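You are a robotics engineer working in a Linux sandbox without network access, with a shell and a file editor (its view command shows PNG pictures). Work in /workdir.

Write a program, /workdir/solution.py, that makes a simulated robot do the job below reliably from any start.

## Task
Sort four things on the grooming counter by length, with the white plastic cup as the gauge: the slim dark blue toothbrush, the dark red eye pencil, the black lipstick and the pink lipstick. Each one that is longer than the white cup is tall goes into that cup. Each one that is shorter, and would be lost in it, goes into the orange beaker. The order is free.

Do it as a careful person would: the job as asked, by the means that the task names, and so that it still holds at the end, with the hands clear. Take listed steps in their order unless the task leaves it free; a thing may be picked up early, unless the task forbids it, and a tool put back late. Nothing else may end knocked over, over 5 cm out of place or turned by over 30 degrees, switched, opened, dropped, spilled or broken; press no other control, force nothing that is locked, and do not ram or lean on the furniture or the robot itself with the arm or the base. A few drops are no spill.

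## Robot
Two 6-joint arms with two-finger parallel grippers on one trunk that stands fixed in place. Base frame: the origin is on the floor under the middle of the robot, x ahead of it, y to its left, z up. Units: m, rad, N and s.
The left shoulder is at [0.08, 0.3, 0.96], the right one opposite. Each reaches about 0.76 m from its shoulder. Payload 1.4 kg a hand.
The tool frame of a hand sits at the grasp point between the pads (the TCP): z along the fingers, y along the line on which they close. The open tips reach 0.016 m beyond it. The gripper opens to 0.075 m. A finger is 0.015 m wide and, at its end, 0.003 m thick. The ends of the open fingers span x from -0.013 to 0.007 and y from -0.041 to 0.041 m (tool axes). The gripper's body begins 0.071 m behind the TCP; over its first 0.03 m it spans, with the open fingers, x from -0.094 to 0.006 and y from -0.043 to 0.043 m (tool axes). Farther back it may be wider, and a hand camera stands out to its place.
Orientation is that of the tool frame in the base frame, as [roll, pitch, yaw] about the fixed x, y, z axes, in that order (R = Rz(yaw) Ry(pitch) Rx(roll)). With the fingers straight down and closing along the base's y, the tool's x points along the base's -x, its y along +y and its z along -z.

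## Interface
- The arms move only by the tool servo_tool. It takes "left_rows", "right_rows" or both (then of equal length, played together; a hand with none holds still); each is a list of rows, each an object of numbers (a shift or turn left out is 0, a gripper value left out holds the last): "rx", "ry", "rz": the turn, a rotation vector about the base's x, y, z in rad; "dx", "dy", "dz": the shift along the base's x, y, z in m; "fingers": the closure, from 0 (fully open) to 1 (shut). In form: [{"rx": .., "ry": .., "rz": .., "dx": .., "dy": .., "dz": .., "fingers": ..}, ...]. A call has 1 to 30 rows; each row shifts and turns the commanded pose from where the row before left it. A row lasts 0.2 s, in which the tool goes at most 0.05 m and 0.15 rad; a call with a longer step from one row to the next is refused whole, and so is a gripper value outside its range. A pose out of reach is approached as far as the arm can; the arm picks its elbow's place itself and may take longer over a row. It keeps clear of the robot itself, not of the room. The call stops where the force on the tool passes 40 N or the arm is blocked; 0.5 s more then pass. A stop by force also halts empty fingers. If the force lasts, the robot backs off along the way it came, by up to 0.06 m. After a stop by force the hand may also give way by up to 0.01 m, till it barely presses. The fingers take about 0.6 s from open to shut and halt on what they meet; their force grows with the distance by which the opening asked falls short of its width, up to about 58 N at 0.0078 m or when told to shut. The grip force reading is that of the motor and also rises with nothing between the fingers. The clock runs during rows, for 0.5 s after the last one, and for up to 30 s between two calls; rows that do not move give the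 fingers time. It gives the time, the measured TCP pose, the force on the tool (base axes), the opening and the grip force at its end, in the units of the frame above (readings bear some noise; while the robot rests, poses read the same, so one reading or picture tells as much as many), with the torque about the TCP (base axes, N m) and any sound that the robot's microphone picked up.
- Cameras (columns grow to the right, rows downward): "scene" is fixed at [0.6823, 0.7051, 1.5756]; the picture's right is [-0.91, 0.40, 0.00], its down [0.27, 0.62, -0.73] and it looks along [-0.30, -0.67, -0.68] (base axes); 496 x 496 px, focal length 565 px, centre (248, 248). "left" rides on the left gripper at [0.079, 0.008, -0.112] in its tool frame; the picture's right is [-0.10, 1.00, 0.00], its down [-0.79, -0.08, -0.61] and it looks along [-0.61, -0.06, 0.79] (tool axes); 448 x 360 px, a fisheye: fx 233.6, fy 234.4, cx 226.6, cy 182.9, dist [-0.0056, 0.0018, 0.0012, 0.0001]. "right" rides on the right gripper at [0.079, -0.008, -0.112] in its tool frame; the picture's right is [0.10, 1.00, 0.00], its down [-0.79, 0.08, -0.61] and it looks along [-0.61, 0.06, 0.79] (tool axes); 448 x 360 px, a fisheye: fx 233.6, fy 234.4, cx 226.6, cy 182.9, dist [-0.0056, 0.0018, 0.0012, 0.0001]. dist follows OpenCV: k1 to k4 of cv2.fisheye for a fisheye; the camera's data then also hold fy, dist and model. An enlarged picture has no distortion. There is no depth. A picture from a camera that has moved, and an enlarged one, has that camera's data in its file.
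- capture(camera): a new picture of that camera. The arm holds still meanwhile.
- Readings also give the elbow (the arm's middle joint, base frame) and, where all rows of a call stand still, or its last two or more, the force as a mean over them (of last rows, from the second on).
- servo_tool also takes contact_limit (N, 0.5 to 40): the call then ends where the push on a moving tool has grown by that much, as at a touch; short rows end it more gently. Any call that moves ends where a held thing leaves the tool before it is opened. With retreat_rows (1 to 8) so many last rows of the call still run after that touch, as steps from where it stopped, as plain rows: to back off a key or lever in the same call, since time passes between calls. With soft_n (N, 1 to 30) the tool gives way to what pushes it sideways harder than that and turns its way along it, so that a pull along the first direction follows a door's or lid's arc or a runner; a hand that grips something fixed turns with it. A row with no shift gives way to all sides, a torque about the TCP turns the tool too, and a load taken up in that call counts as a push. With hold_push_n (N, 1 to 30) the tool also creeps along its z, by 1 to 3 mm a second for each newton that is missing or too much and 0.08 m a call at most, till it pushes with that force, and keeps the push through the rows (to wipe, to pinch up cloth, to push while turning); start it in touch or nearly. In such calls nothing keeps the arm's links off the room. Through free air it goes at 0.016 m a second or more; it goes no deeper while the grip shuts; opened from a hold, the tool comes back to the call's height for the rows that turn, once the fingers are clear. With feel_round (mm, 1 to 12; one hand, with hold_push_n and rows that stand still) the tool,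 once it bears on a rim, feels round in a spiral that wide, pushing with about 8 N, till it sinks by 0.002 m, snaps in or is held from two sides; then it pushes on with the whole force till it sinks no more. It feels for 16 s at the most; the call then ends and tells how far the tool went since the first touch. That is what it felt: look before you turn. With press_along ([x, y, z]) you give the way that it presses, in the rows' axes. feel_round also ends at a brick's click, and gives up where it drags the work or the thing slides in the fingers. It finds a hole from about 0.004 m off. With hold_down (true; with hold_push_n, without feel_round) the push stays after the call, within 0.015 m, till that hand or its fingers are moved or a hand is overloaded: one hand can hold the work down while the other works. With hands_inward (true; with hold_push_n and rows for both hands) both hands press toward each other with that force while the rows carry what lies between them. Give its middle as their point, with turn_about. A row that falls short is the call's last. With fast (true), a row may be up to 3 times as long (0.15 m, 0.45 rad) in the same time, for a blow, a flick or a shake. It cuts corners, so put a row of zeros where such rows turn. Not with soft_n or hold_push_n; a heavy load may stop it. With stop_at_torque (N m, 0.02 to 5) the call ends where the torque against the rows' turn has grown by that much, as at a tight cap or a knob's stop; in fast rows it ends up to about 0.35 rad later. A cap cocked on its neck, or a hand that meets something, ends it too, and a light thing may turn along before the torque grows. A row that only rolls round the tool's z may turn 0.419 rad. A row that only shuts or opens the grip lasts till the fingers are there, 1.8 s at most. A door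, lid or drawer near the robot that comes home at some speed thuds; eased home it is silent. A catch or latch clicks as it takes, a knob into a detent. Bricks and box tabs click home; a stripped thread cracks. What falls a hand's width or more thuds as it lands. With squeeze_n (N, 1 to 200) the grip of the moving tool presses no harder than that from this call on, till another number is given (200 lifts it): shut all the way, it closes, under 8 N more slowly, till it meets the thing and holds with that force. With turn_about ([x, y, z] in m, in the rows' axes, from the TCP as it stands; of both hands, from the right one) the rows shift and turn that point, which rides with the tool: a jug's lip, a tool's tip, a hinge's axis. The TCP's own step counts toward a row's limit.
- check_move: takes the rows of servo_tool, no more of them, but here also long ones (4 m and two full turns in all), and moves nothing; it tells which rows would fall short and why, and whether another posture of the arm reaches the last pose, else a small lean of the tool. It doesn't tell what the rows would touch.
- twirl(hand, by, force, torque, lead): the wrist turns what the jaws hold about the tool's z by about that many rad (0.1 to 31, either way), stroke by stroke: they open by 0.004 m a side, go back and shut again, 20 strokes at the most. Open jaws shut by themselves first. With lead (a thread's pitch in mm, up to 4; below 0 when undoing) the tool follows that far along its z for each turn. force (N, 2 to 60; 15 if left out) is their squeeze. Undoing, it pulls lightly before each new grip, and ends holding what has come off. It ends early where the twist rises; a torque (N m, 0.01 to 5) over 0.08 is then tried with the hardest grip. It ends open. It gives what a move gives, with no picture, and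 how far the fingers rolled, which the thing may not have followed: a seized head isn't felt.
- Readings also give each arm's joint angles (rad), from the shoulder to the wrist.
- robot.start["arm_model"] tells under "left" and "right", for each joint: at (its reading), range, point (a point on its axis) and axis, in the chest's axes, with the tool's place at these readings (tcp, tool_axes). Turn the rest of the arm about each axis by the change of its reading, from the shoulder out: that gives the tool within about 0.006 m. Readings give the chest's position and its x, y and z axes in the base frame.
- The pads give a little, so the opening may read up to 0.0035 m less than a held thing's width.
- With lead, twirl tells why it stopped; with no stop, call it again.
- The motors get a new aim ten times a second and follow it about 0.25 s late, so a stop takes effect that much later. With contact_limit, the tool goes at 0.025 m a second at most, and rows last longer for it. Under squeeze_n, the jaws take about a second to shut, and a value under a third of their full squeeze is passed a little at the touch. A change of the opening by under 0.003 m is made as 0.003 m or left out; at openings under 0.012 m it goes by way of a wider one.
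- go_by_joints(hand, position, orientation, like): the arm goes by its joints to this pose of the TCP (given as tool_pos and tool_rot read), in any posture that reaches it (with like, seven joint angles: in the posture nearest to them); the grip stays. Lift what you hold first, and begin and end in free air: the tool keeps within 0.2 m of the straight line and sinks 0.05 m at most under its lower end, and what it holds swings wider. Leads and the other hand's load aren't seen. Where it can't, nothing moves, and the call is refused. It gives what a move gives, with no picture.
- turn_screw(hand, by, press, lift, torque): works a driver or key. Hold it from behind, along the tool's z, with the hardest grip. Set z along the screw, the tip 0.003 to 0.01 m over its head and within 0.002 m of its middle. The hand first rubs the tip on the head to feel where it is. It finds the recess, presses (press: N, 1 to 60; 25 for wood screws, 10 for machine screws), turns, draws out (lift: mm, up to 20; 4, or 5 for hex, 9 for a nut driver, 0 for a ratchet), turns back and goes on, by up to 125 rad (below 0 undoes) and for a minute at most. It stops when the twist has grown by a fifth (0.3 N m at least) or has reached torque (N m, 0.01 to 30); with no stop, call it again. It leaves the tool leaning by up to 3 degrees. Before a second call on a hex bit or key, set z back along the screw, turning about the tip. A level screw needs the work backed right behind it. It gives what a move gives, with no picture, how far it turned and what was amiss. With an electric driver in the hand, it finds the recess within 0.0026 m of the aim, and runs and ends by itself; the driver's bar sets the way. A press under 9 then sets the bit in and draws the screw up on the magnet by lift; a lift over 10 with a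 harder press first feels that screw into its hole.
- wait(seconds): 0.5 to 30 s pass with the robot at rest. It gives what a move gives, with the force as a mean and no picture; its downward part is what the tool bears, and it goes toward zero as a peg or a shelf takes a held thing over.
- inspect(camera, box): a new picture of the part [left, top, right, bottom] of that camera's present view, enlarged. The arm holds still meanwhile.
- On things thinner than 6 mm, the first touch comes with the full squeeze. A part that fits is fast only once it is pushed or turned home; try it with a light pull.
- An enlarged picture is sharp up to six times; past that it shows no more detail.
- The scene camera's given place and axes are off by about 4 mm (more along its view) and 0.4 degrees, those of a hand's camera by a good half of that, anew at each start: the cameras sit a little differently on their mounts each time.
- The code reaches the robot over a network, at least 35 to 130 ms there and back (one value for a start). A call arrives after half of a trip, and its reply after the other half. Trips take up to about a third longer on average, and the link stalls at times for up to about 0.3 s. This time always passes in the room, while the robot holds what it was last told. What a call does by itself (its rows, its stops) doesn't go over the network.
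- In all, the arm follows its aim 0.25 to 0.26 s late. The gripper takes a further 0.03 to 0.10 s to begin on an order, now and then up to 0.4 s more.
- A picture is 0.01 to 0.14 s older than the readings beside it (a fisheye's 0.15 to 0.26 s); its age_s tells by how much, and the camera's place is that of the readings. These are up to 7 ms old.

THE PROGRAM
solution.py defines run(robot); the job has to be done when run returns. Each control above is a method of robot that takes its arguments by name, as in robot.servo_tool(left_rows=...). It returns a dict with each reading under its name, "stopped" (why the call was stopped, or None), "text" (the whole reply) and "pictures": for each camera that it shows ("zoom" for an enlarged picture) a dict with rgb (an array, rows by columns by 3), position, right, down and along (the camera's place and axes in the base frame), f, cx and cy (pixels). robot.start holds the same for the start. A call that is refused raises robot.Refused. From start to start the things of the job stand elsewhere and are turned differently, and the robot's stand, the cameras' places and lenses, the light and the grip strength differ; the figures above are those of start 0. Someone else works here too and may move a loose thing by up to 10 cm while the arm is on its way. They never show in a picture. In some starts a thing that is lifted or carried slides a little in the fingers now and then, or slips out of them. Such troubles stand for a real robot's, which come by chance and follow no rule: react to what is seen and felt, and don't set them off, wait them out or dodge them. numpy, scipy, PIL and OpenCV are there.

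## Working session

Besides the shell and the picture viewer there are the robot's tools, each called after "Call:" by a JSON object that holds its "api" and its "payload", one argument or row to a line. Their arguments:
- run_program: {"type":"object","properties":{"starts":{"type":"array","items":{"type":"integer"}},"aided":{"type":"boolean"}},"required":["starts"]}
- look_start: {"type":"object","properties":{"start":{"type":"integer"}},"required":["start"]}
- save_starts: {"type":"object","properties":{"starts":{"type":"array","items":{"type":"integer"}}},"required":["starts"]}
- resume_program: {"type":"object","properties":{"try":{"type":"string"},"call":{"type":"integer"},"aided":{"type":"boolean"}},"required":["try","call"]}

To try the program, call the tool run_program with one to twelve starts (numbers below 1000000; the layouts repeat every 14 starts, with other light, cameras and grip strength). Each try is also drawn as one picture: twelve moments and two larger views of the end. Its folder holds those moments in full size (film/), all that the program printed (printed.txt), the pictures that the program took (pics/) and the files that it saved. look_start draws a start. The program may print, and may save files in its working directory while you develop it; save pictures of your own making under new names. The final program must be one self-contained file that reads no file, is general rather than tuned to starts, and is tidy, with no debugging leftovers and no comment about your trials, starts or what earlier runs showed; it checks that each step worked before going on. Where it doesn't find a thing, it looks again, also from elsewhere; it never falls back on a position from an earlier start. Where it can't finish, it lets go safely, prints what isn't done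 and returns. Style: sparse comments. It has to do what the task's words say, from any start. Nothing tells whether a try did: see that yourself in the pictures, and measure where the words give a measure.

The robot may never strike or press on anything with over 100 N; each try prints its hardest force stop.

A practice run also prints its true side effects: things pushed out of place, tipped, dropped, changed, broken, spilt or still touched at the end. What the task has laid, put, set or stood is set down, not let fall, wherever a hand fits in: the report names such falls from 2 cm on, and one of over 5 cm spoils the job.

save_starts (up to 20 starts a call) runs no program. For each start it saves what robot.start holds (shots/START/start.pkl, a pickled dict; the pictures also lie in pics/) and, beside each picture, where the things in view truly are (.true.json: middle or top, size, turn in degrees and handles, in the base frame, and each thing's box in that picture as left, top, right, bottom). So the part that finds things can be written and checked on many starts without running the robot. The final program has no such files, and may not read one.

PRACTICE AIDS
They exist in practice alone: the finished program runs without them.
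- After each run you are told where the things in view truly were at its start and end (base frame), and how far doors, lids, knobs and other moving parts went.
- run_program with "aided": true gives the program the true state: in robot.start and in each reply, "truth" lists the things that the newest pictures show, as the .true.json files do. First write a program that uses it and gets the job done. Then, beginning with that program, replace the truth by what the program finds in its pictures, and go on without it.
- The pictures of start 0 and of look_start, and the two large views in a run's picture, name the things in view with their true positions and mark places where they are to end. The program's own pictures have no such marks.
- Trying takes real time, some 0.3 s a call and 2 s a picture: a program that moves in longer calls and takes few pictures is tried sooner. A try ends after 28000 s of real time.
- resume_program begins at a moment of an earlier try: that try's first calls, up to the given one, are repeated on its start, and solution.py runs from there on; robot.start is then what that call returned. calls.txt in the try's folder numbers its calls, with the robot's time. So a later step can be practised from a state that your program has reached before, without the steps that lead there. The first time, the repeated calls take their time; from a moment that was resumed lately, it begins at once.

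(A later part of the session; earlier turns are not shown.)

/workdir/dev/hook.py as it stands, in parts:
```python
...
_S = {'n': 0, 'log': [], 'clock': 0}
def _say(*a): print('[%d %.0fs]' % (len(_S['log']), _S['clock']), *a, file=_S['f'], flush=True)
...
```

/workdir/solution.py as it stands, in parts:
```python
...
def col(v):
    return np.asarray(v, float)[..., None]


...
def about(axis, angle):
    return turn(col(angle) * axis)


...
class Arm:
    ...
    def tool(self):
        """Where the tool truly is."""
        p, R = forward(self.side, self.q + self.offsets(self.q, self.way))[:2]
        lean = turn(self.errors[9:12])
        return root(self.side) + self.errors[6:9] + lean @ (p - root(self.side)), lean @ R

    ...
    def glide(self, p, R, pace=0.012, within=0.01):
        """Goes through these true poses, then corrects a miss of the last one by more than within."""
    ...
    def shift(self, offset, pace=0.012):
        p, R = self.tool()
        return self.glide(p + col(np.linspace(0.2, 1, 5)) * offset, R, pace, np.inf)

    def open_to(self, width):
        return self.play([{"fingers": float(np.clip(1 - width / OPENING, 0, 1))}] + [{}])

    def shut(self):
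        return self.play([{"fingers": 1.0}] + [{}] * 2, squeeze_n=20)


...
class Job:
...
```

Call:
{"api": "run_program", "payload": {
  "starts": [0,1,2,3,4,5]
}}

```text
start 0: the program ran to its end; ended at 456 s after 213 calls; force stops 0; side effects: none; picture: runs/012_start0/film.png
truly, at the start (base frame, m): eye pencil middle [0.503, -0.157, 0.854], turned -121.0 degrees; rinsing cup middle [0.642, 0.176, 0.898], turned 117.0 degrees; lipstick middle [0.61, -0.173, 0.882], turned 90.0 degrees; measuring beaker middle [0.631, -0.052, 0.89], turned -137.0 degrees; lipstick middle [0.54, 0.017, 0.882], turned 90.0 degrees; spare toothbrush middle [0.511, 0.35, 0.858], turned 120.0 degrees; lipstick cap middle [0.61, -0.173, 0.901], turned 90.0 degrees; lipstick cap middle [0.54, 0.017, 0.901], turned 90.0 degrees; gel brush middle [0.735, -0.311, 0.856], turned -92.0 degrees; brush soap bottle middle [0.78, 0.3, 0.906], turned -90.0 degrees; electric toothbrush power button middle [0.763, 0.41, 0.94], slid to -0.0 (shut 0.0, open 0.002); rechargeable battery middle [0.76, 0.157, 0.875], turned 90.0 degrees; brush soap bottle pump middle [0.774, 0.3, 0.99], slid to -0.0 (shut 0.0, open 0.014); electric toothbrush middle [0.78, 0.41, 0.95], turned -90.0 degrees; rechargeable battery middle [0.75, 0.107, 0.875], turned 90.0 degrees; toothbrush head middle [0.772, 0.41, 1.047], turned to -0.0 degrees (shut 0.0, open 360.0)
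truly, at the end (base frame, m): eye pencil middle [0.654, 0.164, 0.909], turned -81.0 degrees; rinsing cup middle [0.642, 0.176, 0.898], turned 117.0 degrees; measuring beaker middle [0.631, -0.052, 0.89], turned -137.0 degrees; lipstick middle [0.189, 0.04, 0.056], turned 92.0 degrees; spare toothbrush middle [0.665, 0.16, 0.933], turned 5.0 degrees; lipstick cap middle [0.645, -0.044, 0.905], turned 85.0 degrees; brush soap bottle pump middle [0.774, 0.3, 0.99], slid to -0.0 (shut 0.0, open 0.014)
truly, parts that move: electric toothbrush power button slides from 0 (shut) to 2 (open) mm: -0 at the start, -0 to -0 on the way, -0 at the end; brush soap bottle pump slides from 0 (shut) to 14 (open) mm: -0 at the start, -0 to -0 on the way, -0 at the end; toothbrush head turns from 0 (shut) to 360 (open) degrees: -0 at the start, -0 to -0 on the way, -0 at the end; nail drawer slides from 0 (shut) to 400 (open) mm: 0 at the start, 0 to 0 on the way, 0 at the end; dental drawer slides from 0 (shut) to 400 (open) mm: 0 at the start, 0 to 0 on the way, -0 at the end; UV sanitiser start button slides from 0 (shut) to 3 (open) mm: -0 at the start, -0 to -0 on the way, -0 at the end; ultrasonic cleaner start button slides from 0 (shut) to 3 (open) mm: -0 at the start, -0 to -0 on the way, -0 at the end; bath thermometer power button slides from 0 (shut) to 2 (open) mm: -0 at the start, -0 to -0 on the way, -0 at the end
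Not done: the pink lipstick is not in the orange beaker.
calls 213 clock 455.0 cpu 112

start 1: the program ran to its end; ended at 330 s after 192 calls; force stops 0; side effects: none; picture: runs/012_start1/film.png
truly, at the start (base frame, m): eye pencil middle [0.466, -0.078, 0.854], turned 90.0 degrees; rinsing cup middle [0.616, 0.127, 0.898], turned 102.0 degrees; lipstick middle [0.556, -0.14, 0.882], turned 90.0 degrees; measuring beaker middle [0.581, -0.034, 0.89], turned -43.0 degrees; lipstick middle [0.486, 0.05, 0.882], turned 90.0 degrees; spare toothbrush middle [0.535, 0.275, 0.858], turned 106.0 degrees; lipstick cap middle [0.556, -0.14, 0.901], turned 90.0 degrees; lipstick cap middle [0.486, 0.05, 0.901], turned 90.0 degrees; rechargeable battery middle [0.706, 0.19, 0.875], turned 90.0 degrees; rechargeable battery middle [0.696, 0.14, 0.875], turned 90.0 degrees; brush soap bottle middle [0.78, 0.3, 0.906], turned -90.0 degrees; electric toothbrush power button middle [0.763, 0.41, 0.94], slid to -0.0 (shut 0.0, open 0.002); brush soap bottle pump middle [0.774, 0.3, 0.99], slid to -0.0 (shut 0.0, open 0.014); mouth guard middle [0.746, -0.11, 0.86], turned 90.0 degrees; electric toothbrush middle [0.78, 0.41, 0.95], turned -90.0 degrees; toothbrush head middle [0.772, 0.41, 1.047], turned to -0.0 degrees (shut 0.0, open 360.0)
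truly, at the end (base frame, m): eye pencil middle [0.626, 0.133, 0.907], turned -11.0 degrees; rinsing cup middle [0.616, 0.127, 0.898], turned 102.0 degrees; lipstick middle [0.562, -0.046, 0.886], turned 102.0 degrees; measuring beaker middle [0.579, -0.036, 0.89], turned -43.0 degrees; lipstick middle [0.59, -0.029, 0.886], turned 71.0 degrees; spare toothbrush middle [0.637, 0.114, 0.935], turned -84.0 degrees; lipstick cap middle [0.562, -0.046, 0.905], turned 102.0 degrees; lipstick cap middle [0.59, -0.029, 0.905], turned 71.0 degrees; rechargeable battery middle [0.706, 0.19, 0.875], turned 90.0 degrees; rechargeable battery middle [0.696, 0.14, 0.875], turned 90.0 degrees; brush soap bottle pump middle [0.774, 0.3, 0.99], slid to -0.0 (shut 0.0, open 0.014)
truly, parts that move: electric toothbrush power button slides from 0 (shut) to 2 (open) mm: -0 at the start, -0 to -0 on the way, -0 at the end; brush soap bottle pump slides from 0 (shut) to 14 (open) mm: -0 at the start, -0 to -0 on the way, -0 at the end; toothbrush head turns from 0 (shut) to 360 (open) degrees: -0 at the start, -0 to -0 on the way, -0 at the end; nail drawer slides from 0 (shut) to 400 (open) mm: 0 at the start, 0 to 0 on the way, 0 at the end; dental drawer slides from 0 (shut) to 400 (open) mm: 0 at the start, 0 to 0 on the way, 0 at the end
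calls 192 clock 329.5 cpu 71

start 2: the program ran to its end; ended at 459 s after 258 calls; force stops 0; side effects: none; picture: runs/012_start2/film.png
truly, at the start (base frame, m): eye pencil middle [0.522, -0.169, 0.854], turned -141.0 degrees; rinsing cup middle [0.686, 0.114, 0.898], turned -79.0 degrees; lipstick middle [0.628, -0.19, 0.882], turned 90.0 degrees; measuring beaker middle [0.629, -0.057, 0.89], turned 94.0 degrees; lipstick middle [0.558, 0.0, 0.882], turned 90.0 degrees; spare toothbrush middle [0.512, 0.206, 0.858], turned 57.0 degrees; lipstick cap middle [0.628, -0.19, 0.901], turned 90.0 degrees; gel brush middle [0.735, -0.361, 0.856], turned -92.0 degrees; lipstick cap middle [0.558, 0.0, 0.901], turned 90.0 degrees; electric toothbrush power button middle [0.763, 0.36, 0.94], slid to -0.0 (shut 0.0, open 0.002); brush soap bottle middle [0.78, 0.25, 0.906], turned -90.0 degrees; electric toothbrush middle [0.78, 0.36, 0.95], turned -90.0 degrees; brush soap bottle pump middle [0.774, 0.25, 0.99], slid to -0.0 (shut 0.0, open 0.014); make-up drawer middle [0.681, 0.517, 0.707], slid to 0.0 (shut 0.0, open 0.4); bath thermometer middle [0.801, -0.379, 0.856], turned -88.0 degrees; toothbrush head middle [0.772, 0.36, 1.047], turned to -0.0 degrees (shut 0.0, open 360.0)
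truly, at the end (base frame, m): eye pencil middle [0.699, 0.115, 0.908], turned 53.0 degrees; rinsing cup middle [0.686, 0.114, 0.898], turned -79.0 degrees; measuring beaker middle [0.628, -0.059, 0.89], turned 92.0 degrees; lipstick middle [0.641, -0.054, 0.886], turned 78.0 degrees; spare toothbrush middle [0.699, 0.139, 0.934], turned -156.0 degrees; lipstick cap middle [0.61, -0.069, 0.905], turned 60.0 degrees; lipstick cap middle [0.641, -0.054, 0.905], turned 78.0 degrees; brush soap bottle pump middle [0.774, 0.25, 0.99], slid to -0.0 (shut 0.0, open 0.014); toothbrush head middle [0.772, 0.36, 1.047], turned to -0.0 degrees (shut 0.0, open 360.0)
truly, parts that move: electric toothbrush power button slides from 0 (shut) to 2 (open) mm: -0 at the start, -0 to -0 on the way, -0 at the end; brush soap bottle pump slides from 0 (shut) to 14 (open) mm: -0 at the start, -0 to -0 on the way, -0 at the end; make-up drawer slides from 0 (shut) to 400 (open) mm: 0 at the start, 0 to 0 on the way, 0 at the end; toothbrush head turns from 0 (shut) to 360 (open) degrees: -0 at the start, -0 to -0 on the way, -0 at the end; dental drawer slides from 0 (shut) to 400 (open) mm: 0 at the start, 0 to 0 on the way, 0 at the end; bath thermometer power button slides from 0 (shut) to 2 (open) mm: -0 at the start, -0 to -0 on the way, -0 at the end; water flosser power button slides from 0 (shut) to 3 (open) mm: -0 at the start, -0 to -0 on the way, -0 at the end
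calls 258 clock 458.8 cpu 96

start 3: the program ran to its end; ended at 284 s after 165 calls; force stops 0; side effects: none; picture: runs/012_start3/film.png
truly, at the start (base frame, m): eye pencil middle [0.527, -0.064, 0.854], turned 74.0 degrees; rinsing cup middle [0.673, 0.173, 0.898], turned -7.0 degrees; lipstick middle [0.647, -0.14, 0.882], turned 90.0 degrees; measuring beaker middle [0.697, -0.023, 0.89], turned 110.0 degrees; lipstick middle [0.577, 0.05, 0.882], turned 90.0 degrees; spare toothbrush middle [0.544, 0.32, 0.858], turned -141.0 degrees; lipstick cap middle [0.647, -0.14, 0.901], turned 90.0 degrees; lipstick cap middle [0.577, 0.05, 0.901], turned 90.0 degrees; gel brush middle [0.735, -0.311, 0.856], turned -92.0 degrees; brush soap bottle middle [0.78, 0.3, 0.906], turned -90.0 degrees; electric toothbrush power button middle [0.763, 0.41, 0.94], slid to -0.0 (shut 0.0, open 0.002); brush soap bottle pump middle [0.774, 0.3, 0.99], slid to -0.0 (shut 0.0, open 0.014); electric toothbrush middle [0.78, 0.41, 0.95], turned -90.0 degrees; bath thermometer middle [0.801, -0.329, 0.856], turned -88.0 degrees; rechargeable battery middle [0.797, 0.19, 0.875], turned 90.0 degrees; rechargeable battery middle [0.787, 0.14, 0.875], turned 90.0 degrees
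truly, at the end (base frame, m): eye pencil middle [0.685, 0.177, 0.908], turned -27.0 degrees; rinsing cup middle [0.673, 0.173, 0.898], turned -7.0 degrees; measuring beaker middle [0.695, -0.023, 0.89], turned 112.0 degrees; spare toothbrush middle [0.694, 0.161, 0.935], turned -130.0 degrees; brush soap bottle pump middle [0.774, 0.3, 0.99], slid to -0.0 (shut 0.0, open 0.014); lipstick cap middle [0.682, -0.014, 0.905], turned 99.0 degrees
truly, parts that move: electric toothbrush power button slides from 0 (shut) to 2 (open) mm: -0 at the start, -0 to -0 on the way, -0 at the end; brush soap bottle pump slides from 0 (shut) to 14 (open) mm: -0 at the start, -0 to -0 on the way, -0 at the end; toothbrush head turns from 0 (shut) to 360 (open) degrees: -0 at the start, -0 to -0 on the way, -0 at the end; nail drawer slides from 0 (shut) to 400 (open) mm: 0 at the start, 0 to 0 on the way, 0 at the end; dental drawer slides from 0 (shut) to 400 (open) mm: 0 at the start, 0 to 0 on the way, 0 at the end; UV sanitiser start button slides from 0 (shut) to 3 (open) mm: -0 at the start, -0 to -0 on the way, -0 at the end; bath thermometer power button slides from 0 (shut) to 2 (open) mm: -0 at the start, -0 to -0 on the way, -0 at the end; water flosser power button slides from 0 (shut) to 3 (open) mm: -0 at the start, -0 to -0 on the way, -0 at the end
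calls 165 clock 283.5 cpu 55

start 4: the program ran to its end; ended at 393 s after 227 calls; force stops 0; side effects: none; picture: runs/012_start4/film.png
truly, at the start (base frame, m): eye pencil middle [0.522, -0.165, 0.854], turned -175.0 degrees; rinsing cup middle [0.688, 0.055, 0.898], turned -91.0 degrees; lipstick middle [0.658, -0.24, 0.882], turned 90.0 degrees; measuring beaker middle [0.691, -0.113, 0.89], turned 157.0 degrees; lipstick middle [0.588, -0.05, 0.882], turned 90.0 degrees; spare toothbrush middle [0.517, 0.172, 0.858], turned 96.0 degrees; lipstick cap middle [0.658, -0.24, 0.901], turned 90.0 degrees; lipstick cap middle [0.588, -0.05, 0.901], turned 90.0 degrees; gel brush middle [0.735, -0.411, 0.856], turned -92.0 degrees; electric toothbrush power button middle [0.763, 0.31, 0.94], slid to -0.0 (shut 0.0, open 0.002); make-up drawer middle [0.681, 0.467, 0.707], slid to 0.0 (shut 0.0, open 0.4); electric toothbrush middle [0.78, 0.31, 0.95], turned -90.0 degrees; dental drawer middle [0.681, -0.108, 0.707], slid to 0.0 (shut 0.0, open 0.4); brush soap bottle middle [0.78, 0.2, 0.906], turned -90.0 degrees; brush soap bottle pump middle [0.774, 0.2, 0.99], slid to -0.0 (shut 0.0, open 0.014); toothbrush head middle [0.772, 0.31, 1.047], turned to -0.0 degrees (shut 0.0, open 360.0)
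truly, at the end (base frame, m): eye pencil middle [0.691, 0.063, 0.907], turned 52.0 degrees; rinsing cup middle [0.688, 0.055, 0.898], turned -91.0 degrees; lipstick middle [0.721, -0.175, 0.886], turned 91.0 degrees; measuring beaker middle [0.734, -0.174, 0.89], turned 156.0 degrees; lipstick middle [0.748, -0.172, 0.886], turned 62.0 degrees; spare toothbrush middle [0.709, 0.069, 0.936], turned -40.0 degrees; lipstick cap middle [0.721, -0.175, 0.905], turned 91.0 degrees; brush soap bottle pump middle [0.774, 0.2, 0.99], slid to -0.0 (shut 0.0, open 0.014)
truly, parts that move: electric toothbrush power button slides from 0 (shut) to 2 (open) mm: -0 at the start, -0 to -0 on the way, -0 at the end; make-up drawer slides from 0 (shut) to 400 (open) mm: 0 at the start, 0 to 0 on the way, 0 at the end; dental drawer slides from 0 (shut) to 400 (open) mm: 0 at the start, 0 to 0 on the way, 0 at the end; brush soap bottle pump slides from 0 (shut) to 14 (open) mm: -0 at the start, -0 to -0 on the way, -0 at the end; toothbrush head turns from 0 (shut) to 360 (open) degrees: -0 at the start, -0 to -0 on the way, -0 at the end; bath thermometer power button slides from 0 (shut) to 2 (open) mm: -0 at the start, -0 to -0 on the way, -0 at the end; water flosser power button slides from 0 (shut) to 3 (open) mm: -0 at the start, -0 to -0 on the way, -0 at the end
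calls 227 clock 392.7 cpu 81

start 5: the program ran to its end; ended at 350 s after 204 calls; force stops 0; side effects: none; picture: runs/012_start5/film.png
truly, at the start (base frame, m): eye pencil middle [0.529, -0.184, 0.854], turned 73.0 degrees; rinsing cup middle [0.683, 0.078, 0.898], turned -1.0 degrees; lipstick middle [0.61, -0.204, 0.882], turned 90.0 degrees; measuring beaker middle [0.614, -0.027, 0.89], turned -3.0 degrees; lipstick middle [0.54, -0.014, 0.882], turned 90.0 degrees; spare toothbrush middle [0.551, 0.253, 0.858], turned 63.0 degrees; lipstick cap middle [0.61, -0.204, 0.901], turned 90.0 degrees; lipstick cap middle [0.54, -0.014, 0.901], turned 90.0 degrees; gel brush middle [0.735, -0.411, 0.856], turned -92.0 degrees; electric toothbrush power button middle [0.763, 0.31, 0.94], slid to -0.0 (shut 0.0, open 0.002); make-up drawer middle [0.681, 0.467, 0.707], slid to 0.0 (shut 0.0, open 0.4); dental drawer middle [0.681, -0.108, 0.707], slid to 0.0 (shut 0.0, open 0.4); electric toothbrush middle [0.78, 0.31, 0.95], turned -90.0 degrees; brush soap bottle middle [0.78, 0.2, 0.906], turned -90.0 degrees; brush soap bottle pump middle [0.774, 0.2, 0.99], slid to -0.0 (shut 0.0, open 0.014); rechargeable battery middle [0.76, 0.126, 0.875], turned 90.0 degrees
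truly, at the end (base frame, m): eye pencil middle [0.703, 0.076, 0.912], turned -13.0 degrees; rinsing cup middle [0.683, 0.078, 0.898], turned -1.0 degrees; measuring beaker middle [0.613, -0.028, 0.89], turned -4.0 degrees; lipstick middle [0.626, -0.021, 0.886], turned 77.0 degrees; spare toothbrush middle [0.686, 0.051, 0.935], turned -82.0 degrees; lipstick cap middle [0.598, -0.042, 0.905], turned 126.0 degrees; lipstick cap middle [0.626, -0.021, 0.905], turned 77.0 degrees; toothbrush head middle [0.772, 0.31, 1.047], turned to -0.0 degrees (shut 0.0, open 360.0); brush soap bottle pump middle [0.774, 0.2, 0.99], slid to -0.0 (shut 0.0, open 0.014)
truly, parts that move: electric toothbrush power button slides from 0 (shut) to 2 (open) mm: -0 at the start, -0 to -0 on the way, -0 at the end; make-up drawer slides from 0 (shut) to 400 (open) mm: 0 at the start, 0 to 0 on the way, 0 at the end; dental drawer slides from 0 (shut) to 400 (open) mm: 0 at the start, 0 to 0 on the way, 0 at the end; brush soap bottle pump slides from 0 (shut) to 14 (open) mm: -0 at the start, -0 to -0 on the way, -0 at the end; toothbrush head turns from 0 (shut) to 360 (open) degrees: -0 at the start, -0 to -0 on the way, -0 at the end; bath thermometer power button slides from 0 (shut) to 2 (open) mm: -0 at the start, -0 to -0 on the way, -0 at the end; water flosser power button slides from 0 (shut) to 3 (open) mm: -0 at the start, -0 to -0 on the way, -0 at the end
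calls 204 clock 349.1 cpu 72
```

```bash
cd /workdir && for s in 0 1 2 3 4 5; do echo "== $s"; grep -v "glide" runs/012_start$s/trace.txt | awk '/TEST DROP/{f=1} f{print; n++} n>16{exit}' | cut -c1-260; done
```

```text
== 0
[20 43s] TEST DROP
[22 48s] REPLY None thud []
[22 48s]   shut w=0.0 f=44.8 [534.7  12.5 954. ]
[22 48s]   insertion c=1.1 drop=2 lean=-2 foot=[14.6  6.3]
[23 52s] INSERT False
[31 64s] look4 1.7s pin!@[616 -62 989] el86 az-155 x1.00 sc0.00
[36 76s] look5 2.0s pin!@[616 -62 989] el86 az-155 x1.00 sc0.00; bla@[ 617 -184  887] el90 az-113 x1.02 sc0.22
[38 86s] LOOK_FROM_ELSEWHERE None
[43 95s] look6 1.9s pin!@[616 -62 989] el86 az-155 x1.00 sc0.00; bla?@[ 616 -183  887] el90 az-113 x1.02 sc0.00
[45 106s] LOOK_FROM_ELSEWHERE None
[50 115s] look7 2.2s pin!@[616 -62 989] el86 az-155 x1.00 sc0.00; bla!@[ 616 -184  887] el90 az-113 x1.02 sc0.00
[52 126s] LOOK_FROM_ELSEWHERE None
[57 135s] look8 1.9s pin!@[616 -62 989] el86 az-155 x1.00 sc0.00; bla!@[ 616 -184  887] el90 az-113 x1.02 sc0.00
[59 146s] LOOK_FROM_ELSEWHERE None
[59 146s] PLAN 2.3s black lipstick right D c=0.8 a=43 spin=25 s=60 drop=2 lean=-7
[63 153s] look9 2.0s pin ? sc0.00; bla@[ 606 -180  887] el90 az175 x1.02 sc0.76
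[68 161s] look10 1.4s pin ? sc0.00
== 1
[20 41s] TEST DROP
[22 45s]   shut w=0.0 f=39.1 [472.9  43.7 955.6]
[22 45s]   insertion c=0.7 drop=2 lean=-4 foot=[15.3  6.4]
[23 51s] INSERT False
[31 62s] look4 2.0s pin@[464  33 886] el90 az5 x1.00 sc0.88
[31 62s] PLAN 2.6s pink lipstick right D c=1.3 a=49 spin=11 s=61 drop=3 lean=-0
[35 72s] look5 0.7s 
[40 78s] look6 0.8s 
[42 83s]   shut w=20.8 f=18.5 [461.8  30.  911.4]
[42 83s] PICK True
[42 83s]   insertion c=0.8 drop=2 lean=-4 foot=[14.6  7.7]
[47 89s] look7 1.3s pin<rig>@[558 -36 988] el88 az152 x1.00 sc0.90 inhand a=48 s=61 y=0.4 w=20.5
[47 89s]   insertion c=0.8 drop=2 lean=-3 foot=[13.8  7.9]
[51 94s] look8 0.9s pin?<rig>@[564 -34 960] el88 az168 x1.00 sc0.86 inhand a=48 s=61 y=0.4 w=20.5
[55 99s] look9 0.8s pin?<rig>@[583 -29 893] el87 az-175 x1.00 sc0.00 inhand a=48 s=61 y=0.4 w=20.5
[55 99s] LOWER True
[55 99s]   widest 30
== 2
[20 40s] TEST DROP
[22 45s]   shut w=0.0 f=41.4 [557.7  -2.3 954.4]
[22 45s]   insertion c=1.0 drop=2 lean=-2 foot=[14.1  7.3]
[23 50s] INSERT False
[31 61s] look4 2.1s pin@[545 -13 886] el90 az-129 x1.00 sc0.88
[31 61s] PLAN 2.7s pink lipstick right D c=0.9 a=44 spin=5 s=59 drop=2 lean=-4
[35 71s] look5 0.8s 
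[40 77s] look6 0.7s 
[42 84s]   shut w=18.6 f=15.8 [542.5 -16.1 908.7]
[42 84s] PICK True
[42 84s]   insertion c=0.9 drop=2 lean=-4 foot=[15.   4.8]
[47 89s] look7 1.2s pin<rig>@[614 -49 990] el71 az-165 x1.00 sc0.84 inhand a=43 s=59 y=0.1 w=18.6
[47 89s]   insertion c=0.9 drop=2 lean=-4 foot=[14.8  5. ]
[51 94s] look8 0.7s pin?<rig>@[619 -53 960] el75 az-161 x1.00 sc0.85 inhand a=43 s=59 y=0.1 w=18.6
[55 98s] look9 0.7s pin?<rig>@[643 -49 894] el86 az-163 x1.00 sc0.00 inhand a=43 s=59 y=0.1 w=18.6
[55 98s] LOWER True
[55 98s]   widest 30
== 3
[20 44s] TEST DROP
[22 49s]   shut w=0.0 f=4.5 [577.4  52.4 958.2]
[22 49s]   insertion c=2.8 drop=11 lean=-11 foot=[16.9 -6.9]
[23 55s] INSERT False
[31 68s] look4 2.0s pin@[562  64 886] el90 az-81 x0.99 sc0.87
[31 68s] PLAN 2.4s pink lipstick right D c=3.5 a=56 spin=17 s=61 drop=15 lean=-8
[35 78s] look5 0.8s 
[40 83s] look6 0.9s 
[43 91s]   shut w=20.8 f=16.4 [559.1  61.2 905.5]
[43 91s] PICK True
[43 91s]   insertion c=4.4 drop=17 lean=-9 foot=[18.4  3. ]
[48 96s] look7 1.1s pin<rig>@[685 -22 984] el66 az-161 x0.99 sc0.81 inhand a=57 s=54 y=-0.6 w=20.8
[48 96s]   insertion c=4.5 drop=18 lean=-8 foot=[16.9  5.9]
[52 101s] look8 0.7s pin?<rig>@[692 -22 962] el71 az-157 x0.99 sc0.77; too?@[549 317 855] el0 az-51 x1.00 sc0.00 inhand a=57 s=54 y=-0.6 w=20.8
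[56 105s] look9 0.7s pin?<rig>@[712 -19 908] el83 az-156 x0.99 sc0.00; too?@[549 317 855] el0 az-51 x1.00 sc0.07 inhand a=57 s=54 y=-0.6 w=20.8
[56 105s] LOWER True
[56 105s]   widest 30
== 4
[30 54s] TEST DROP
[32 58s]   shut w=0.0 f=39.6 [587.4 -53.8 940.2]
[32 58s]   insertion c=4.1 drop=14 lean=-9 foot=[ 5.8 16.6]
[33 64s] INSERT False
[41 76s] look6 2.1s pin@[576 -64 886] el90 az-109 x1.00 sc0.89
[41 76s] PLAN 2.1s pink lipstick right D c=2.7 a=58 spin=-2 s=57 drop=14 lean=-4
[45 85s] look7 0.8s 
[50 92s] look8 0.8s 
[52 98s]   shut w=18.8 f=18.8 [573.8 -64.5 908.5]
[52 98s] PICK True
[52 98s]   insertion c=2.3 drop=9 lean=-4 foot=[17.9  2.3]
[57 103s] look9 1.4s pin<rig>@[ 741 -171  978] el79 az-172 x1.00 sc0.91 inhand a=61 s=69 y=0.3 w=18.5
[57 103s]   insertion c=1.0 drop=2 lean=-3 foot=[16.1  1.4]
[61 108s] look10 0.5s pin?<rig>@[ 746 -170  961] el79 az-175 x1.00 sc0.90 inhand a=61 s=69 y=0.3 w=18.5
[65 113s] look11 0.7s pin?<rig>@[ 751 -170  894] el87 az-172 x1.00 sc0.18 inhand a=61 s=69 y=0.3 w=18.5
[65 113s] LOWER True
[65 113s]   widest 30
== 5
[20 41s] TEST DROP
[22 46s]   shut w=0.0 f=39.4 [536.  -18.3 950.1]
[22 46s]   insertion c=1.0 drop=2 lean=0 foot=[13.9  5.8]
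[23 51s] INSERT False
[31 63s] look4 2.0s pin@[527 -21 886] el90 az-147 x0.99 sc0.89
[31 63s] PLAN 2.7s pink lipstick right D c=0.9 a=44 spin=2 s=59 drop=2 lean=-4
[35 73s] look5 1.0s 
[40 79s] look6 0.8s 
[42 85s]   shut w=18.7 f=20.1 [523.4 -22.5 910.5]
[42 85s] PICK True
[42 85s]   insertion c=0.8 drop=2 lean=-4 foot=[15.1  5.4]
[47 90s] look7 1.3s pin<rig>@[597 -28 986] el70 az-160 x0.99 sc0.87 inhand a=44 s=61 y=-0.3 w=18.7
[47 90s]   insertion c=0.8 drop=2 lean=-4 foot=[15.1  5.4]
[51 95s] look8 0.6s pin?<rig>@[606 -28 958] el74 az-159 x0.99 sc0.85 inhand a=44 s=61 y=-0.3 w=18.7
[55 99s] look9 0.7s pin?<rig>@[629 -27 893] el86 az-157 x0.99 sc0.00 inhand a=44 s=61 y=-0.3 w=18.7
[55 99s] LOWER True
[55 99s]   widest 30
```

View /workdir/runs/012_start0/film.png

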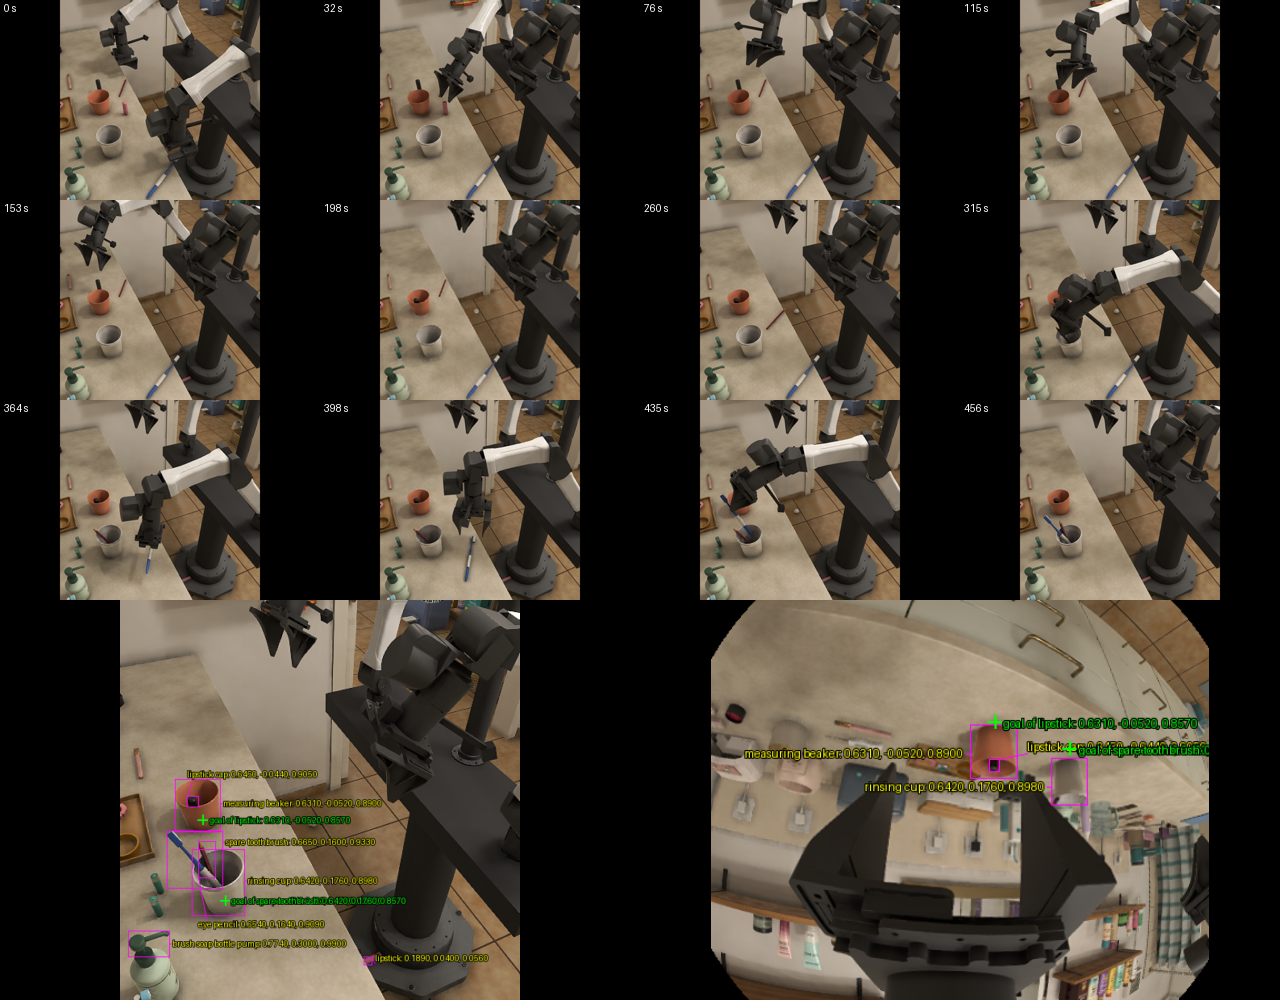

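```bash
cd /workdir && cat > dev/drop.py <<'EOF'


_insert = Job.insert
def _dropping(job, plan, vessel):
    t, arm = plan.planner.thing, plan.planner.arm
    if 'lipstick' in t.name and t.name not in _S:
        _S[t.name] = True
        p, R = arm.tool()
        arm.glide(p + col([0.5, 1]) * (0.012 * Z), R, 0.01, np.inf)
        p, R = arm.tool()
        arm.glide(p, R @ about(Y, col([0.2, 0.4, 0.6])[:, 0] * 1.0), 0.01, np.inf) if False else None
        for a in (0.3, 0.6):
            arm.glide(p, R @ about(Y, a), 0.01, np.inf)
        _say('TEST DROP')
        arm.open_to(0.04); arm.shift(0.04 * Z); arm.shut()
    return _insert(job, plan, vessel)
Job.insert = _dropping
EOF
cat src/p[1-9].py dev/hook.py dev/drop.py > solution.py && python3 -m py_compile solution.py && echo ok
```

```text
ok
```

Call:
{"api": "run_program", "payload": {
  "starts": [6,7,8,9,10]
}}

```text
start 6: the program ran to its end; ended at 389 s after 218 calls; force stops 0; side effects: none; picture: runs/013_start6/film.png
truly, at the start (base frame, m): eye pencil middle [0.503, -0.1, 0.854], turned 85.0 degrees; rinsing cup middle [0.634, 0.131, 0.898], turned 173.0 degrees; lipstick middle [0.61, -0.152, 0.882], turned 90.0 degrees; measuring beaker middle [0.637, -0.047, 0.89], turned -76.0 degrees; lipstick middle [0.54, 0.038, 0.882], turned 90.0 degrees; spare toothbrush middle [0.518, 0.33, 0.858], turned 106.0 degrees; lipstick cap middle [0.61, -0.152, 0.901], turned 90.0 degrees; lipstick cap middle [0.54, 0.038, 0.901], turned 90.0 degrees; gel brush middle [0.735, -0.361, 0.856], turned -92.0 degrees; electric toothbrush power button middle [0.763, 0.36, 0.94], slid to -0.0 (shut 0.0, open 0.002); rechargeable battery middle [0.76, 0.178, 0.875], turned 90.0 degrees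; brush soap bottle middle [0.78, 0.25, 0.906], turned -90.0 degrees; electric toothbrush middle [0.78, 0.36, 0.95], turned -90.0 degrees; rechargeable battery middle [0.75, 0.128, 0.875], turned 90.0 degrees; brush soap bottle pump middle [0.774, 0.25, 0.99], slid to -0.0 (shut 0.0, open 0.014); make-up drawer middle [0.681, 0.517, 0.707], slid to 0.0 (shut 0.0, open 0.4)
truly, at the end (base frame, m): eye pencil middle [0.649, 0.135, 0.908], turned 66.0 degrees; rinsing cup middle [0.634, 0.131, 0.898], turned 173.0 degrees; lipstick middle [0.617, -0.082, 0.886], turned 54.0 degrees; measuring beaker middle [0.624, -0.061, 0.89], turned -76.0 degrees; spare toothbrush middle [0.636, 0.107, 0.935], turned -149.0 degrees; lipstick cap middle [0.617, -0.082, 0.905], turned 54.0 degrees; lipstick cap middle [0.627, -0.055, 0.905], turned 118.0 degrees; brush soap bottle pump middle [0.774, 0.25, 0.99], slid to -0.0 (shut 0.0, open 0.014); toothbrush head middle [0.772, 0.36, 1.047], turned to -0.0 degrees (shut 0.0, open 360.0)
truly, parts that move: electric toothbrush power button slides from 0 (shut) to 2 (open) mm: -0 at the start, -0 to -0 on the way, -0 at the end; brush soap bottle pump slides from 0 (shut) to 14 (open) mm: -0 at the start, -0 to -0 on the way, -0 at the end; make-up drawer slides from 0 (shut) to 400 (open) mm: 0 at the start, 0 to 0 on the way, 0 at the end; toothbrush head turns from 0 (shut) to 360 (open) degrees: -0 at the start, -0 to -0 on the way, -0 at the end; dental drawer slides from 0 (shut) to 400 (open) mm: 0 at the start, 0 to 0 on the way, 0 at the end; bath thermometer power button slides from 0 (shut) to 2 (open) mm: -0 at the start, -0 to -0 on the way, -0 at the end; UV sanitiser start button slides from 0 (shut) to 3 (open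) mm: -0 at the start, -0 to -0 on the way, -0 at the end
calls 218 clock 388.8 cpu 90

start 7: the program ran to its end; ended at 879 s after 359 calls; force stops 2, the hardest at 50 N; side effects: lipstick on the floor; lipstick/cap on the floor; picture: runs/013_start7/film.png
truly, at the start (base frame, m): eye pencil middle [0.467, -0.078, 0.854], turned 90.0 degrees; rinsing cup middle [0.619, 0.141, 0.898], turned -87.0 degrees; lipstick middle [0.557, -0.14, 0.882], turned 90.0 degrees; measuring beaker middle [0.569, -0.053, 0.89], turned -143.0 degrees; lipstick middle [0.487, 0.05, 0.882], turned 90.0 degrees; spare toothbrush middle [0.479, 0.334, 0.858], turned 8.0 degrees; lipstick cap middle [0.557, -0.14, 0.901], turned 90.0 degrees; lipstick cap middle [0.487, 0.05, 0.901], turned 90.0 degrees; rechargeable battery middle [0.707, 0.19, 0.875], turned 90.0 degrees; rechargeable battery middle [0.697, 0.14, 0.875], turned 90.0 degrees; brush soap bottle middle [0.78, 0.3, 0.906], turned -90.0 degrees; brush soap bottle pump middle [0.774, 0.3, 0.99], slid to -0.0 (shut 0.0, open 0.014); mouth guard middle [0.747, -0.11, 0.86], turned 90.0 degrees; electric toothbrush middle [0.78, 0.41, 0.95], turned -90.0 degrees; make-up drawer middle [0.681, 0.567, 0.707], slid to 0.0 (shut 0.0, open 0.4); jewellery tray middle [0.747, -0.05, 0.858], turned -90.0 degrees
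truly, at the end (base frame, m): eye pencil middle [0.468, -0.063, 0.854], turned 89.0 degrees; rinsing cup middle [0.619, 0.141, 0.898], turned -87.0 degrees; lipstick middle [0.579, -0.044, 0.886], turned 48.0 degrees; measuring beaker middle [0.567, -0.045, 0.89], turned -142.0 degrees; spare toothbrush middle [0.642, 0.142, 0.935], turned -115.0 degrees; lipstick cap middle [0.588, -0.041, 0.902], turned 47.0 degrees; rechargeable battery middle [0.707, 0.19, 0.875], turned 90.0 degrees; rechargeable battery middle [0.697, 0.14, 0.875], turned 90.0 degrees; brush soap bottle pump middle [0.774, 0.3, 0.99], slid to -0.0 (shut 0.0, open 0.014)
truly, parts that move: brush soap bottle pump slides from 0 (shut) to 14 (open) mm: -0 at the start, -0 to -0 on the way, -0 at the end; make-up drawer slides from 0 (shut) to 400 (open) mm: 0 at the start, 0 to 0 on the way, 0 at the end; nail drawer slides from 0 (shut) to 400 (open) mm: 0 at the start, 0 to 0 on the way, 0 at the end; dental drawer slides from 0 (shut) to 400 (open) mm: 0 at the start, 0 to 0 on the way, 0 at the end; spares drawer slides from 0 (shut) to 400 (open) mm: 0 at the start, 0 to 0 on the way, -0 at the end; bath thermometer power button slides from 0 (shut) to 2 (open) mm: -0 at the start, -0 to -0 on the way, -0 at the end; electric toothbrush power button slides from 0 (shut) to 2 (open) mm: -0 at the start, -0 to -0 on the way, -0 at the end; toothbrush head turns from 0 (shut) to 360 (open) degrees: -0 at the start, -0 to -0 on the way, -0 at the end
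Not done: the pink lipstick is not in the orange beaker.
Not done: the eye pencil is not in the white cup.
calls 359 clock 878.7 cpu 196

start 8: the program ran to its end; ended at 360 s after 197 calls; force stops 0; side effects: beaker was pushed out of place; picture: runs/013_start8/film.png
truly, at the start (base frame, m): eye pencil middle [0.511, -0.082, 0.854], turned 18.0 degrees; rinsing cup middle [0.604, 0.197, 0.898], turned -106.0 degrees; lipstick middle [0.564, -0.14, 0.882], turned 90.0 degrees; measuring beaker middle [0.618, 0.028, 0.89], turned 14.0 degrees; lipstick middle [0.494, 0.05, 0.882], turned 90.0 degrees; spare toothbrush middle [0.51, 0.336, 0.858], turned 122.0 degrees; lipstick cap middle [0.564, -0.14, 0.901], turned 90.0 degrees; lipstick cap middle [0.494, 0.05, 0.901], turned 90.0 degrees; rechargeable battery middle [0.714, 0.19, 0.875], turned 90.0 degrees; gel brush middle [0.735, -0.311, 0.856], turned -92.0 degrees; rechargeable battery middle [0.704, 0.14, 0.875], turned 90.0 degrees; brush soap bottle middle [0.78, 0.3, 0.906], turned -90.0 degrees; electric toothbrush power button middle [0.763, 0.41, 0.94], slid to -0.0 (shut 0.0, open 0.002); brush soap bottle pump middle [0.774, 0.3, 0.99], slid to -0.0 (shut 0.0, open 0.014); electric toothbrush middle [0.78, 0.41, 0.95], turned -90.0 degrees; mouth guard middle [0.754, -0.11, 0.86], turned 90.0 degrees
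truly, at the end (base frame, m): eye pencil middle [0.598, 0.178, 0.908], turned -61.0 degrees; rinsing cup middle [0.604, 0.192, 0.898], turned -110.0 degrees; lipstick middle [0.612, -0.034, 0.904], turned 67.0 degrees; measuring beaker middle [0.608, -0.037, 0.89], turned 20.0 degrees; spare toothbrush middle [0.604, 0.216, 0.935], turned -41.0 degrees; lipstick cap middle [0.597, -0.029, 0.894], turned 70.0 degrees; lipstick cap middle [0.621, -0.044, 0.888], turned 104.0 degrees; rechargeable battery middle [0.714, 0.19, 0.875], turned 90.0 degrees; rechargeable battery middle [0.704, 0.14, 0.875], turned 90.0 degrees; brush soap bottle pump middle [0.774, 0.3, 0.99], slid to -0.0 (shut 0.0, open 0.014)
truly, parts that move: electric toothbrush power button slides from 0 (shut) to 2 (open) mm: -0 at the start, -0 to -0 on the way, -0 at the end; brush soap bottle pump slides from 0 (shut) to 14 (open) mm: -0 at the start, -0 to -0 on the way, -0 at the end; nail drawer slides from 0 (shut) to 400 (open) mm: 0 at the start, 0 to 0 on the way, 0 at the end; dental drawer slides from 0 (shut) to 400 (open) mm: 0 at the start, 0 to 0 on the way, 0 at the end; toothbrush head turns from 0 (shut) to 360 (open) degrees: -0 at the start, -0 to -0 on the way, -0 at the end; water flosser power button slides from 0 (shut) to 3 (open) mm: -0 at the start, -0 to -0 on the way, -0 at the end; make-up drawer slides from 0 (shut) to 400 (open) mm: 0 at the start, 0 to 0 on the way, 0 at the end
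calls 197 clock 359.4 cpu 68

start 9: the program ran to its end; ended at 496 s after 261 calls; force stops 0; side effects: none; picture: runs/013_start9/film.png
truly, at the start (base frame, m): eye pencil middle [0.468, -0.178, 0.854], turned 90.0 degrees; rinsing cup middle [0.621, 0.074, 0.898], turned -81.0 degrees; lipstick middle [0.558, -0.24, 0.882], turned 90.0 degrees; measuring beaker middle [0.565, -0.155, 0.89], turned 112.0 degrees; lipstick middle [0.488, -0.05, 0.882], turned 90.0 degrees; spare toothbrush middle [0.508, 0.174, 0.858], turned 127.0 degrees; lipstick cap middle [0.558, -0.24, 0.901], turned 90.0 degrees; lipstick cap middle [0.488, -0.05, 0.901], turned 90.0 degrees; mouth guard middle [0.748, -0.21, 0.86], turned 90.0 degrees; electric toothbrush power button middle [0.763, 0.31, 0.94], slid to -0.0 (shut 0.0, open 0.002); rechargeable battery middle [0.708, 0.09, 0.875], turned 90.0 degrees; make-up drawer middle [0.681, 0.467, 0.707], slid to 0.0 (shut 0.0, open 0.4); jewellery tray middle [0.748, -0.15, 0.858], turned -90.0 degrees; electric toothbrush middle [0.78, 0.31, 0.95], turned -90.0 degrees; dental drawer middle [0.681, -0.108, 0.707], slid to 0.0 (shut 0.0, open 0.4); brush soap bottle middle [0.78, 0.2, 0.906], turned -90.0 degrees
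truly, at the end (base frame, m): eye pencil middle [0.625, 0.082, 0.907], turned 46.0 degrees; rinsing cup middle [0.621, 0.074, 0.898], turned -81.0 degrees; lipstick middle [0.559, -0.144, 0.887], turned 67.0 degrees; measuring beaker middle [0.568, -0.152, 0.89], turned 110.0 degrees; lipstick middle [0.579, -0.154, 0.886], turned 114.0 degrees; spare toothbrush middle [0.604, 0.056, 0.935], turned 164.0 degrees; lipstick cap middle [0.567, -0.146, 0.904], turned 66.0 degrees; lipstick cap middle [0.588, -0.151, 0.901], turned 114.0 degrees; brush soap bottle pump middle [0.774, 0.2, 0.99], slid to -0.0 (shut 0.0, open 0.014)
truly, parts that move: electric toothbrush power button slides from 0 (shut) to 2 (open) mm: -0 at the start, -0 to -0 on the way, -0 at the end; make-up drawer slides from 0 (shut) to 400 (open) mm: 0 at the start, 0 to 0 on the way, 0 at the end; dental drawer slides from 0 (shut) to 400 (open) mm: 0 at the start, 0 to 0 on the way, 0 at the end; toothbrush head turns from 0 (shut) to 360 (open) degrees: -0 at the start, -0 to -0 on the way, -0 at the end; brush soap bottle pump slides from 0 (shut) to 14 (open) mm: -0 at the start, -0 to -0 on the way, -0 at the end; water flosser power button slides from 0 (shut) to 3 (open) mm: -0 at the start, -0 to -0 on the way, -0 at the end
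calls 261 clock 495.6 cpu 115

start 10: the program ran to its end; ended at 392 s after 212 calls; force stops 1, the hardest at 40 N; side effects: none; picture: runs/013_start10/film.png
truly, at the start (base frame, m): eye pencil middle [0.5, -0.11, 0.854], turned 150.0 degrees; rinsing cup middle [0.667, 0.131, 0.898], turned 48.0 degrees; lipstick middle [0.61, -0.155, 0.882], turned 90.0 degrees; measuring beaker middle [0.63, -0.043, 0.89], turned -27.0 degrees; lipstick middle [0.54, 0.035, 0.882], turned 90.0 degrees; spare toothbrush middle [0.516, 0.269, 0.858], turned 100.0 degrees; lipstick cap middle [0.61, -0.155, 0.901], turned 90.0 degrees; lipstick cap middle [0.54, 0.035, 0.901], turned 90.0 degrees; gel brush middle [0.735, -0.361, 0.856], turned -92.0 degrees; electric toothbrush power button middle [0.763, 0.36, 0.94], slid to -0.0 (shut 0.0, open 0.002); rechargeable battery middle [0.76, 0.175, 0.875], turned 90.0 degrees; brush soap bottle middle [0.78, 0.25, 0.906], turned -90.0 degrees; electric toothbrush middle [0.78, 0.36, 0.95], turned -90.0 degrees; brush soap bottle pump middle [0.774, 0.25, 0.99], slid to -0.0 (shut 0.0, open 0.014); rechargeable battery middle [0.75, 0.125, 0.875], turned 90.0 degrees; make-up drawer middle [0.681, 0.517, 0.707], slid to 0.0 (shut 0.0, open 0.4)
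truly, at the end (base frame, m): eye pencil middle [0.666, 0.113, 0.91], turned -67.0 degrees; rinsing cup middle [0.667, 0.13, 0.898], turned 47.0 degrees; measuring beaker middle [0.627, -0.042, 0.89], turned -27.0 degrees; lipstick middle [0.634, -0.047, 0.886], turned 112.0 degrees; spare toothbrush middle [0.689, 0.151, 0.934], turned 152.0 degrees; lipstick cap middle [0.634, -0.047, 0.905], turned 112.0 degrees; lipstick cap middle [0.62, -0.024, 0.905], turned -131.0 degrees; brush soap bottle pump middle [0.774, 0.25, 0.99], slid to -0.0 (shut 0.0, open 0.014)
truly, parts that move: electric toothbrush power button slides from 0 (shut) to 2 (open) mm: -0 at the start, -0 to -0 on the way, -0 at the end; brush soap bottle pump slides from 0 (shut) to 14 (open) mm: -0 at the start, -0 to -0 on the way, -0 at the end; make-up drawer slides from 0 (shut) to 400 (open) mm: 0 at the start, 0 to 0 on the way, 0 at the end; toothbrush head turns from 0 (shut) to 360 (open) degrees: -0 at the start, -0 to -0 on the way, -0 at the end; dental drawer slides from 0 (shut) to 400 (open) mm: 0 at the start, 0 to 0 on the way, 0 at the end; bath thermometer power button slides from 0 (shut) to 2 (open) mm: -0 at the start, -0 to -0 on the way, -0 at the end; spares drawer slides from 0 (shut) to 400 (open) mm: 0 at the start, 0 to 0 on the way, 0 at the end; water flosser power button slides from 0 (shut) to 3 (open) mm: -0 at the start, -0 to -0 on the way, -0 at the end
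calls 212 clock 391.4 cpu 80
```

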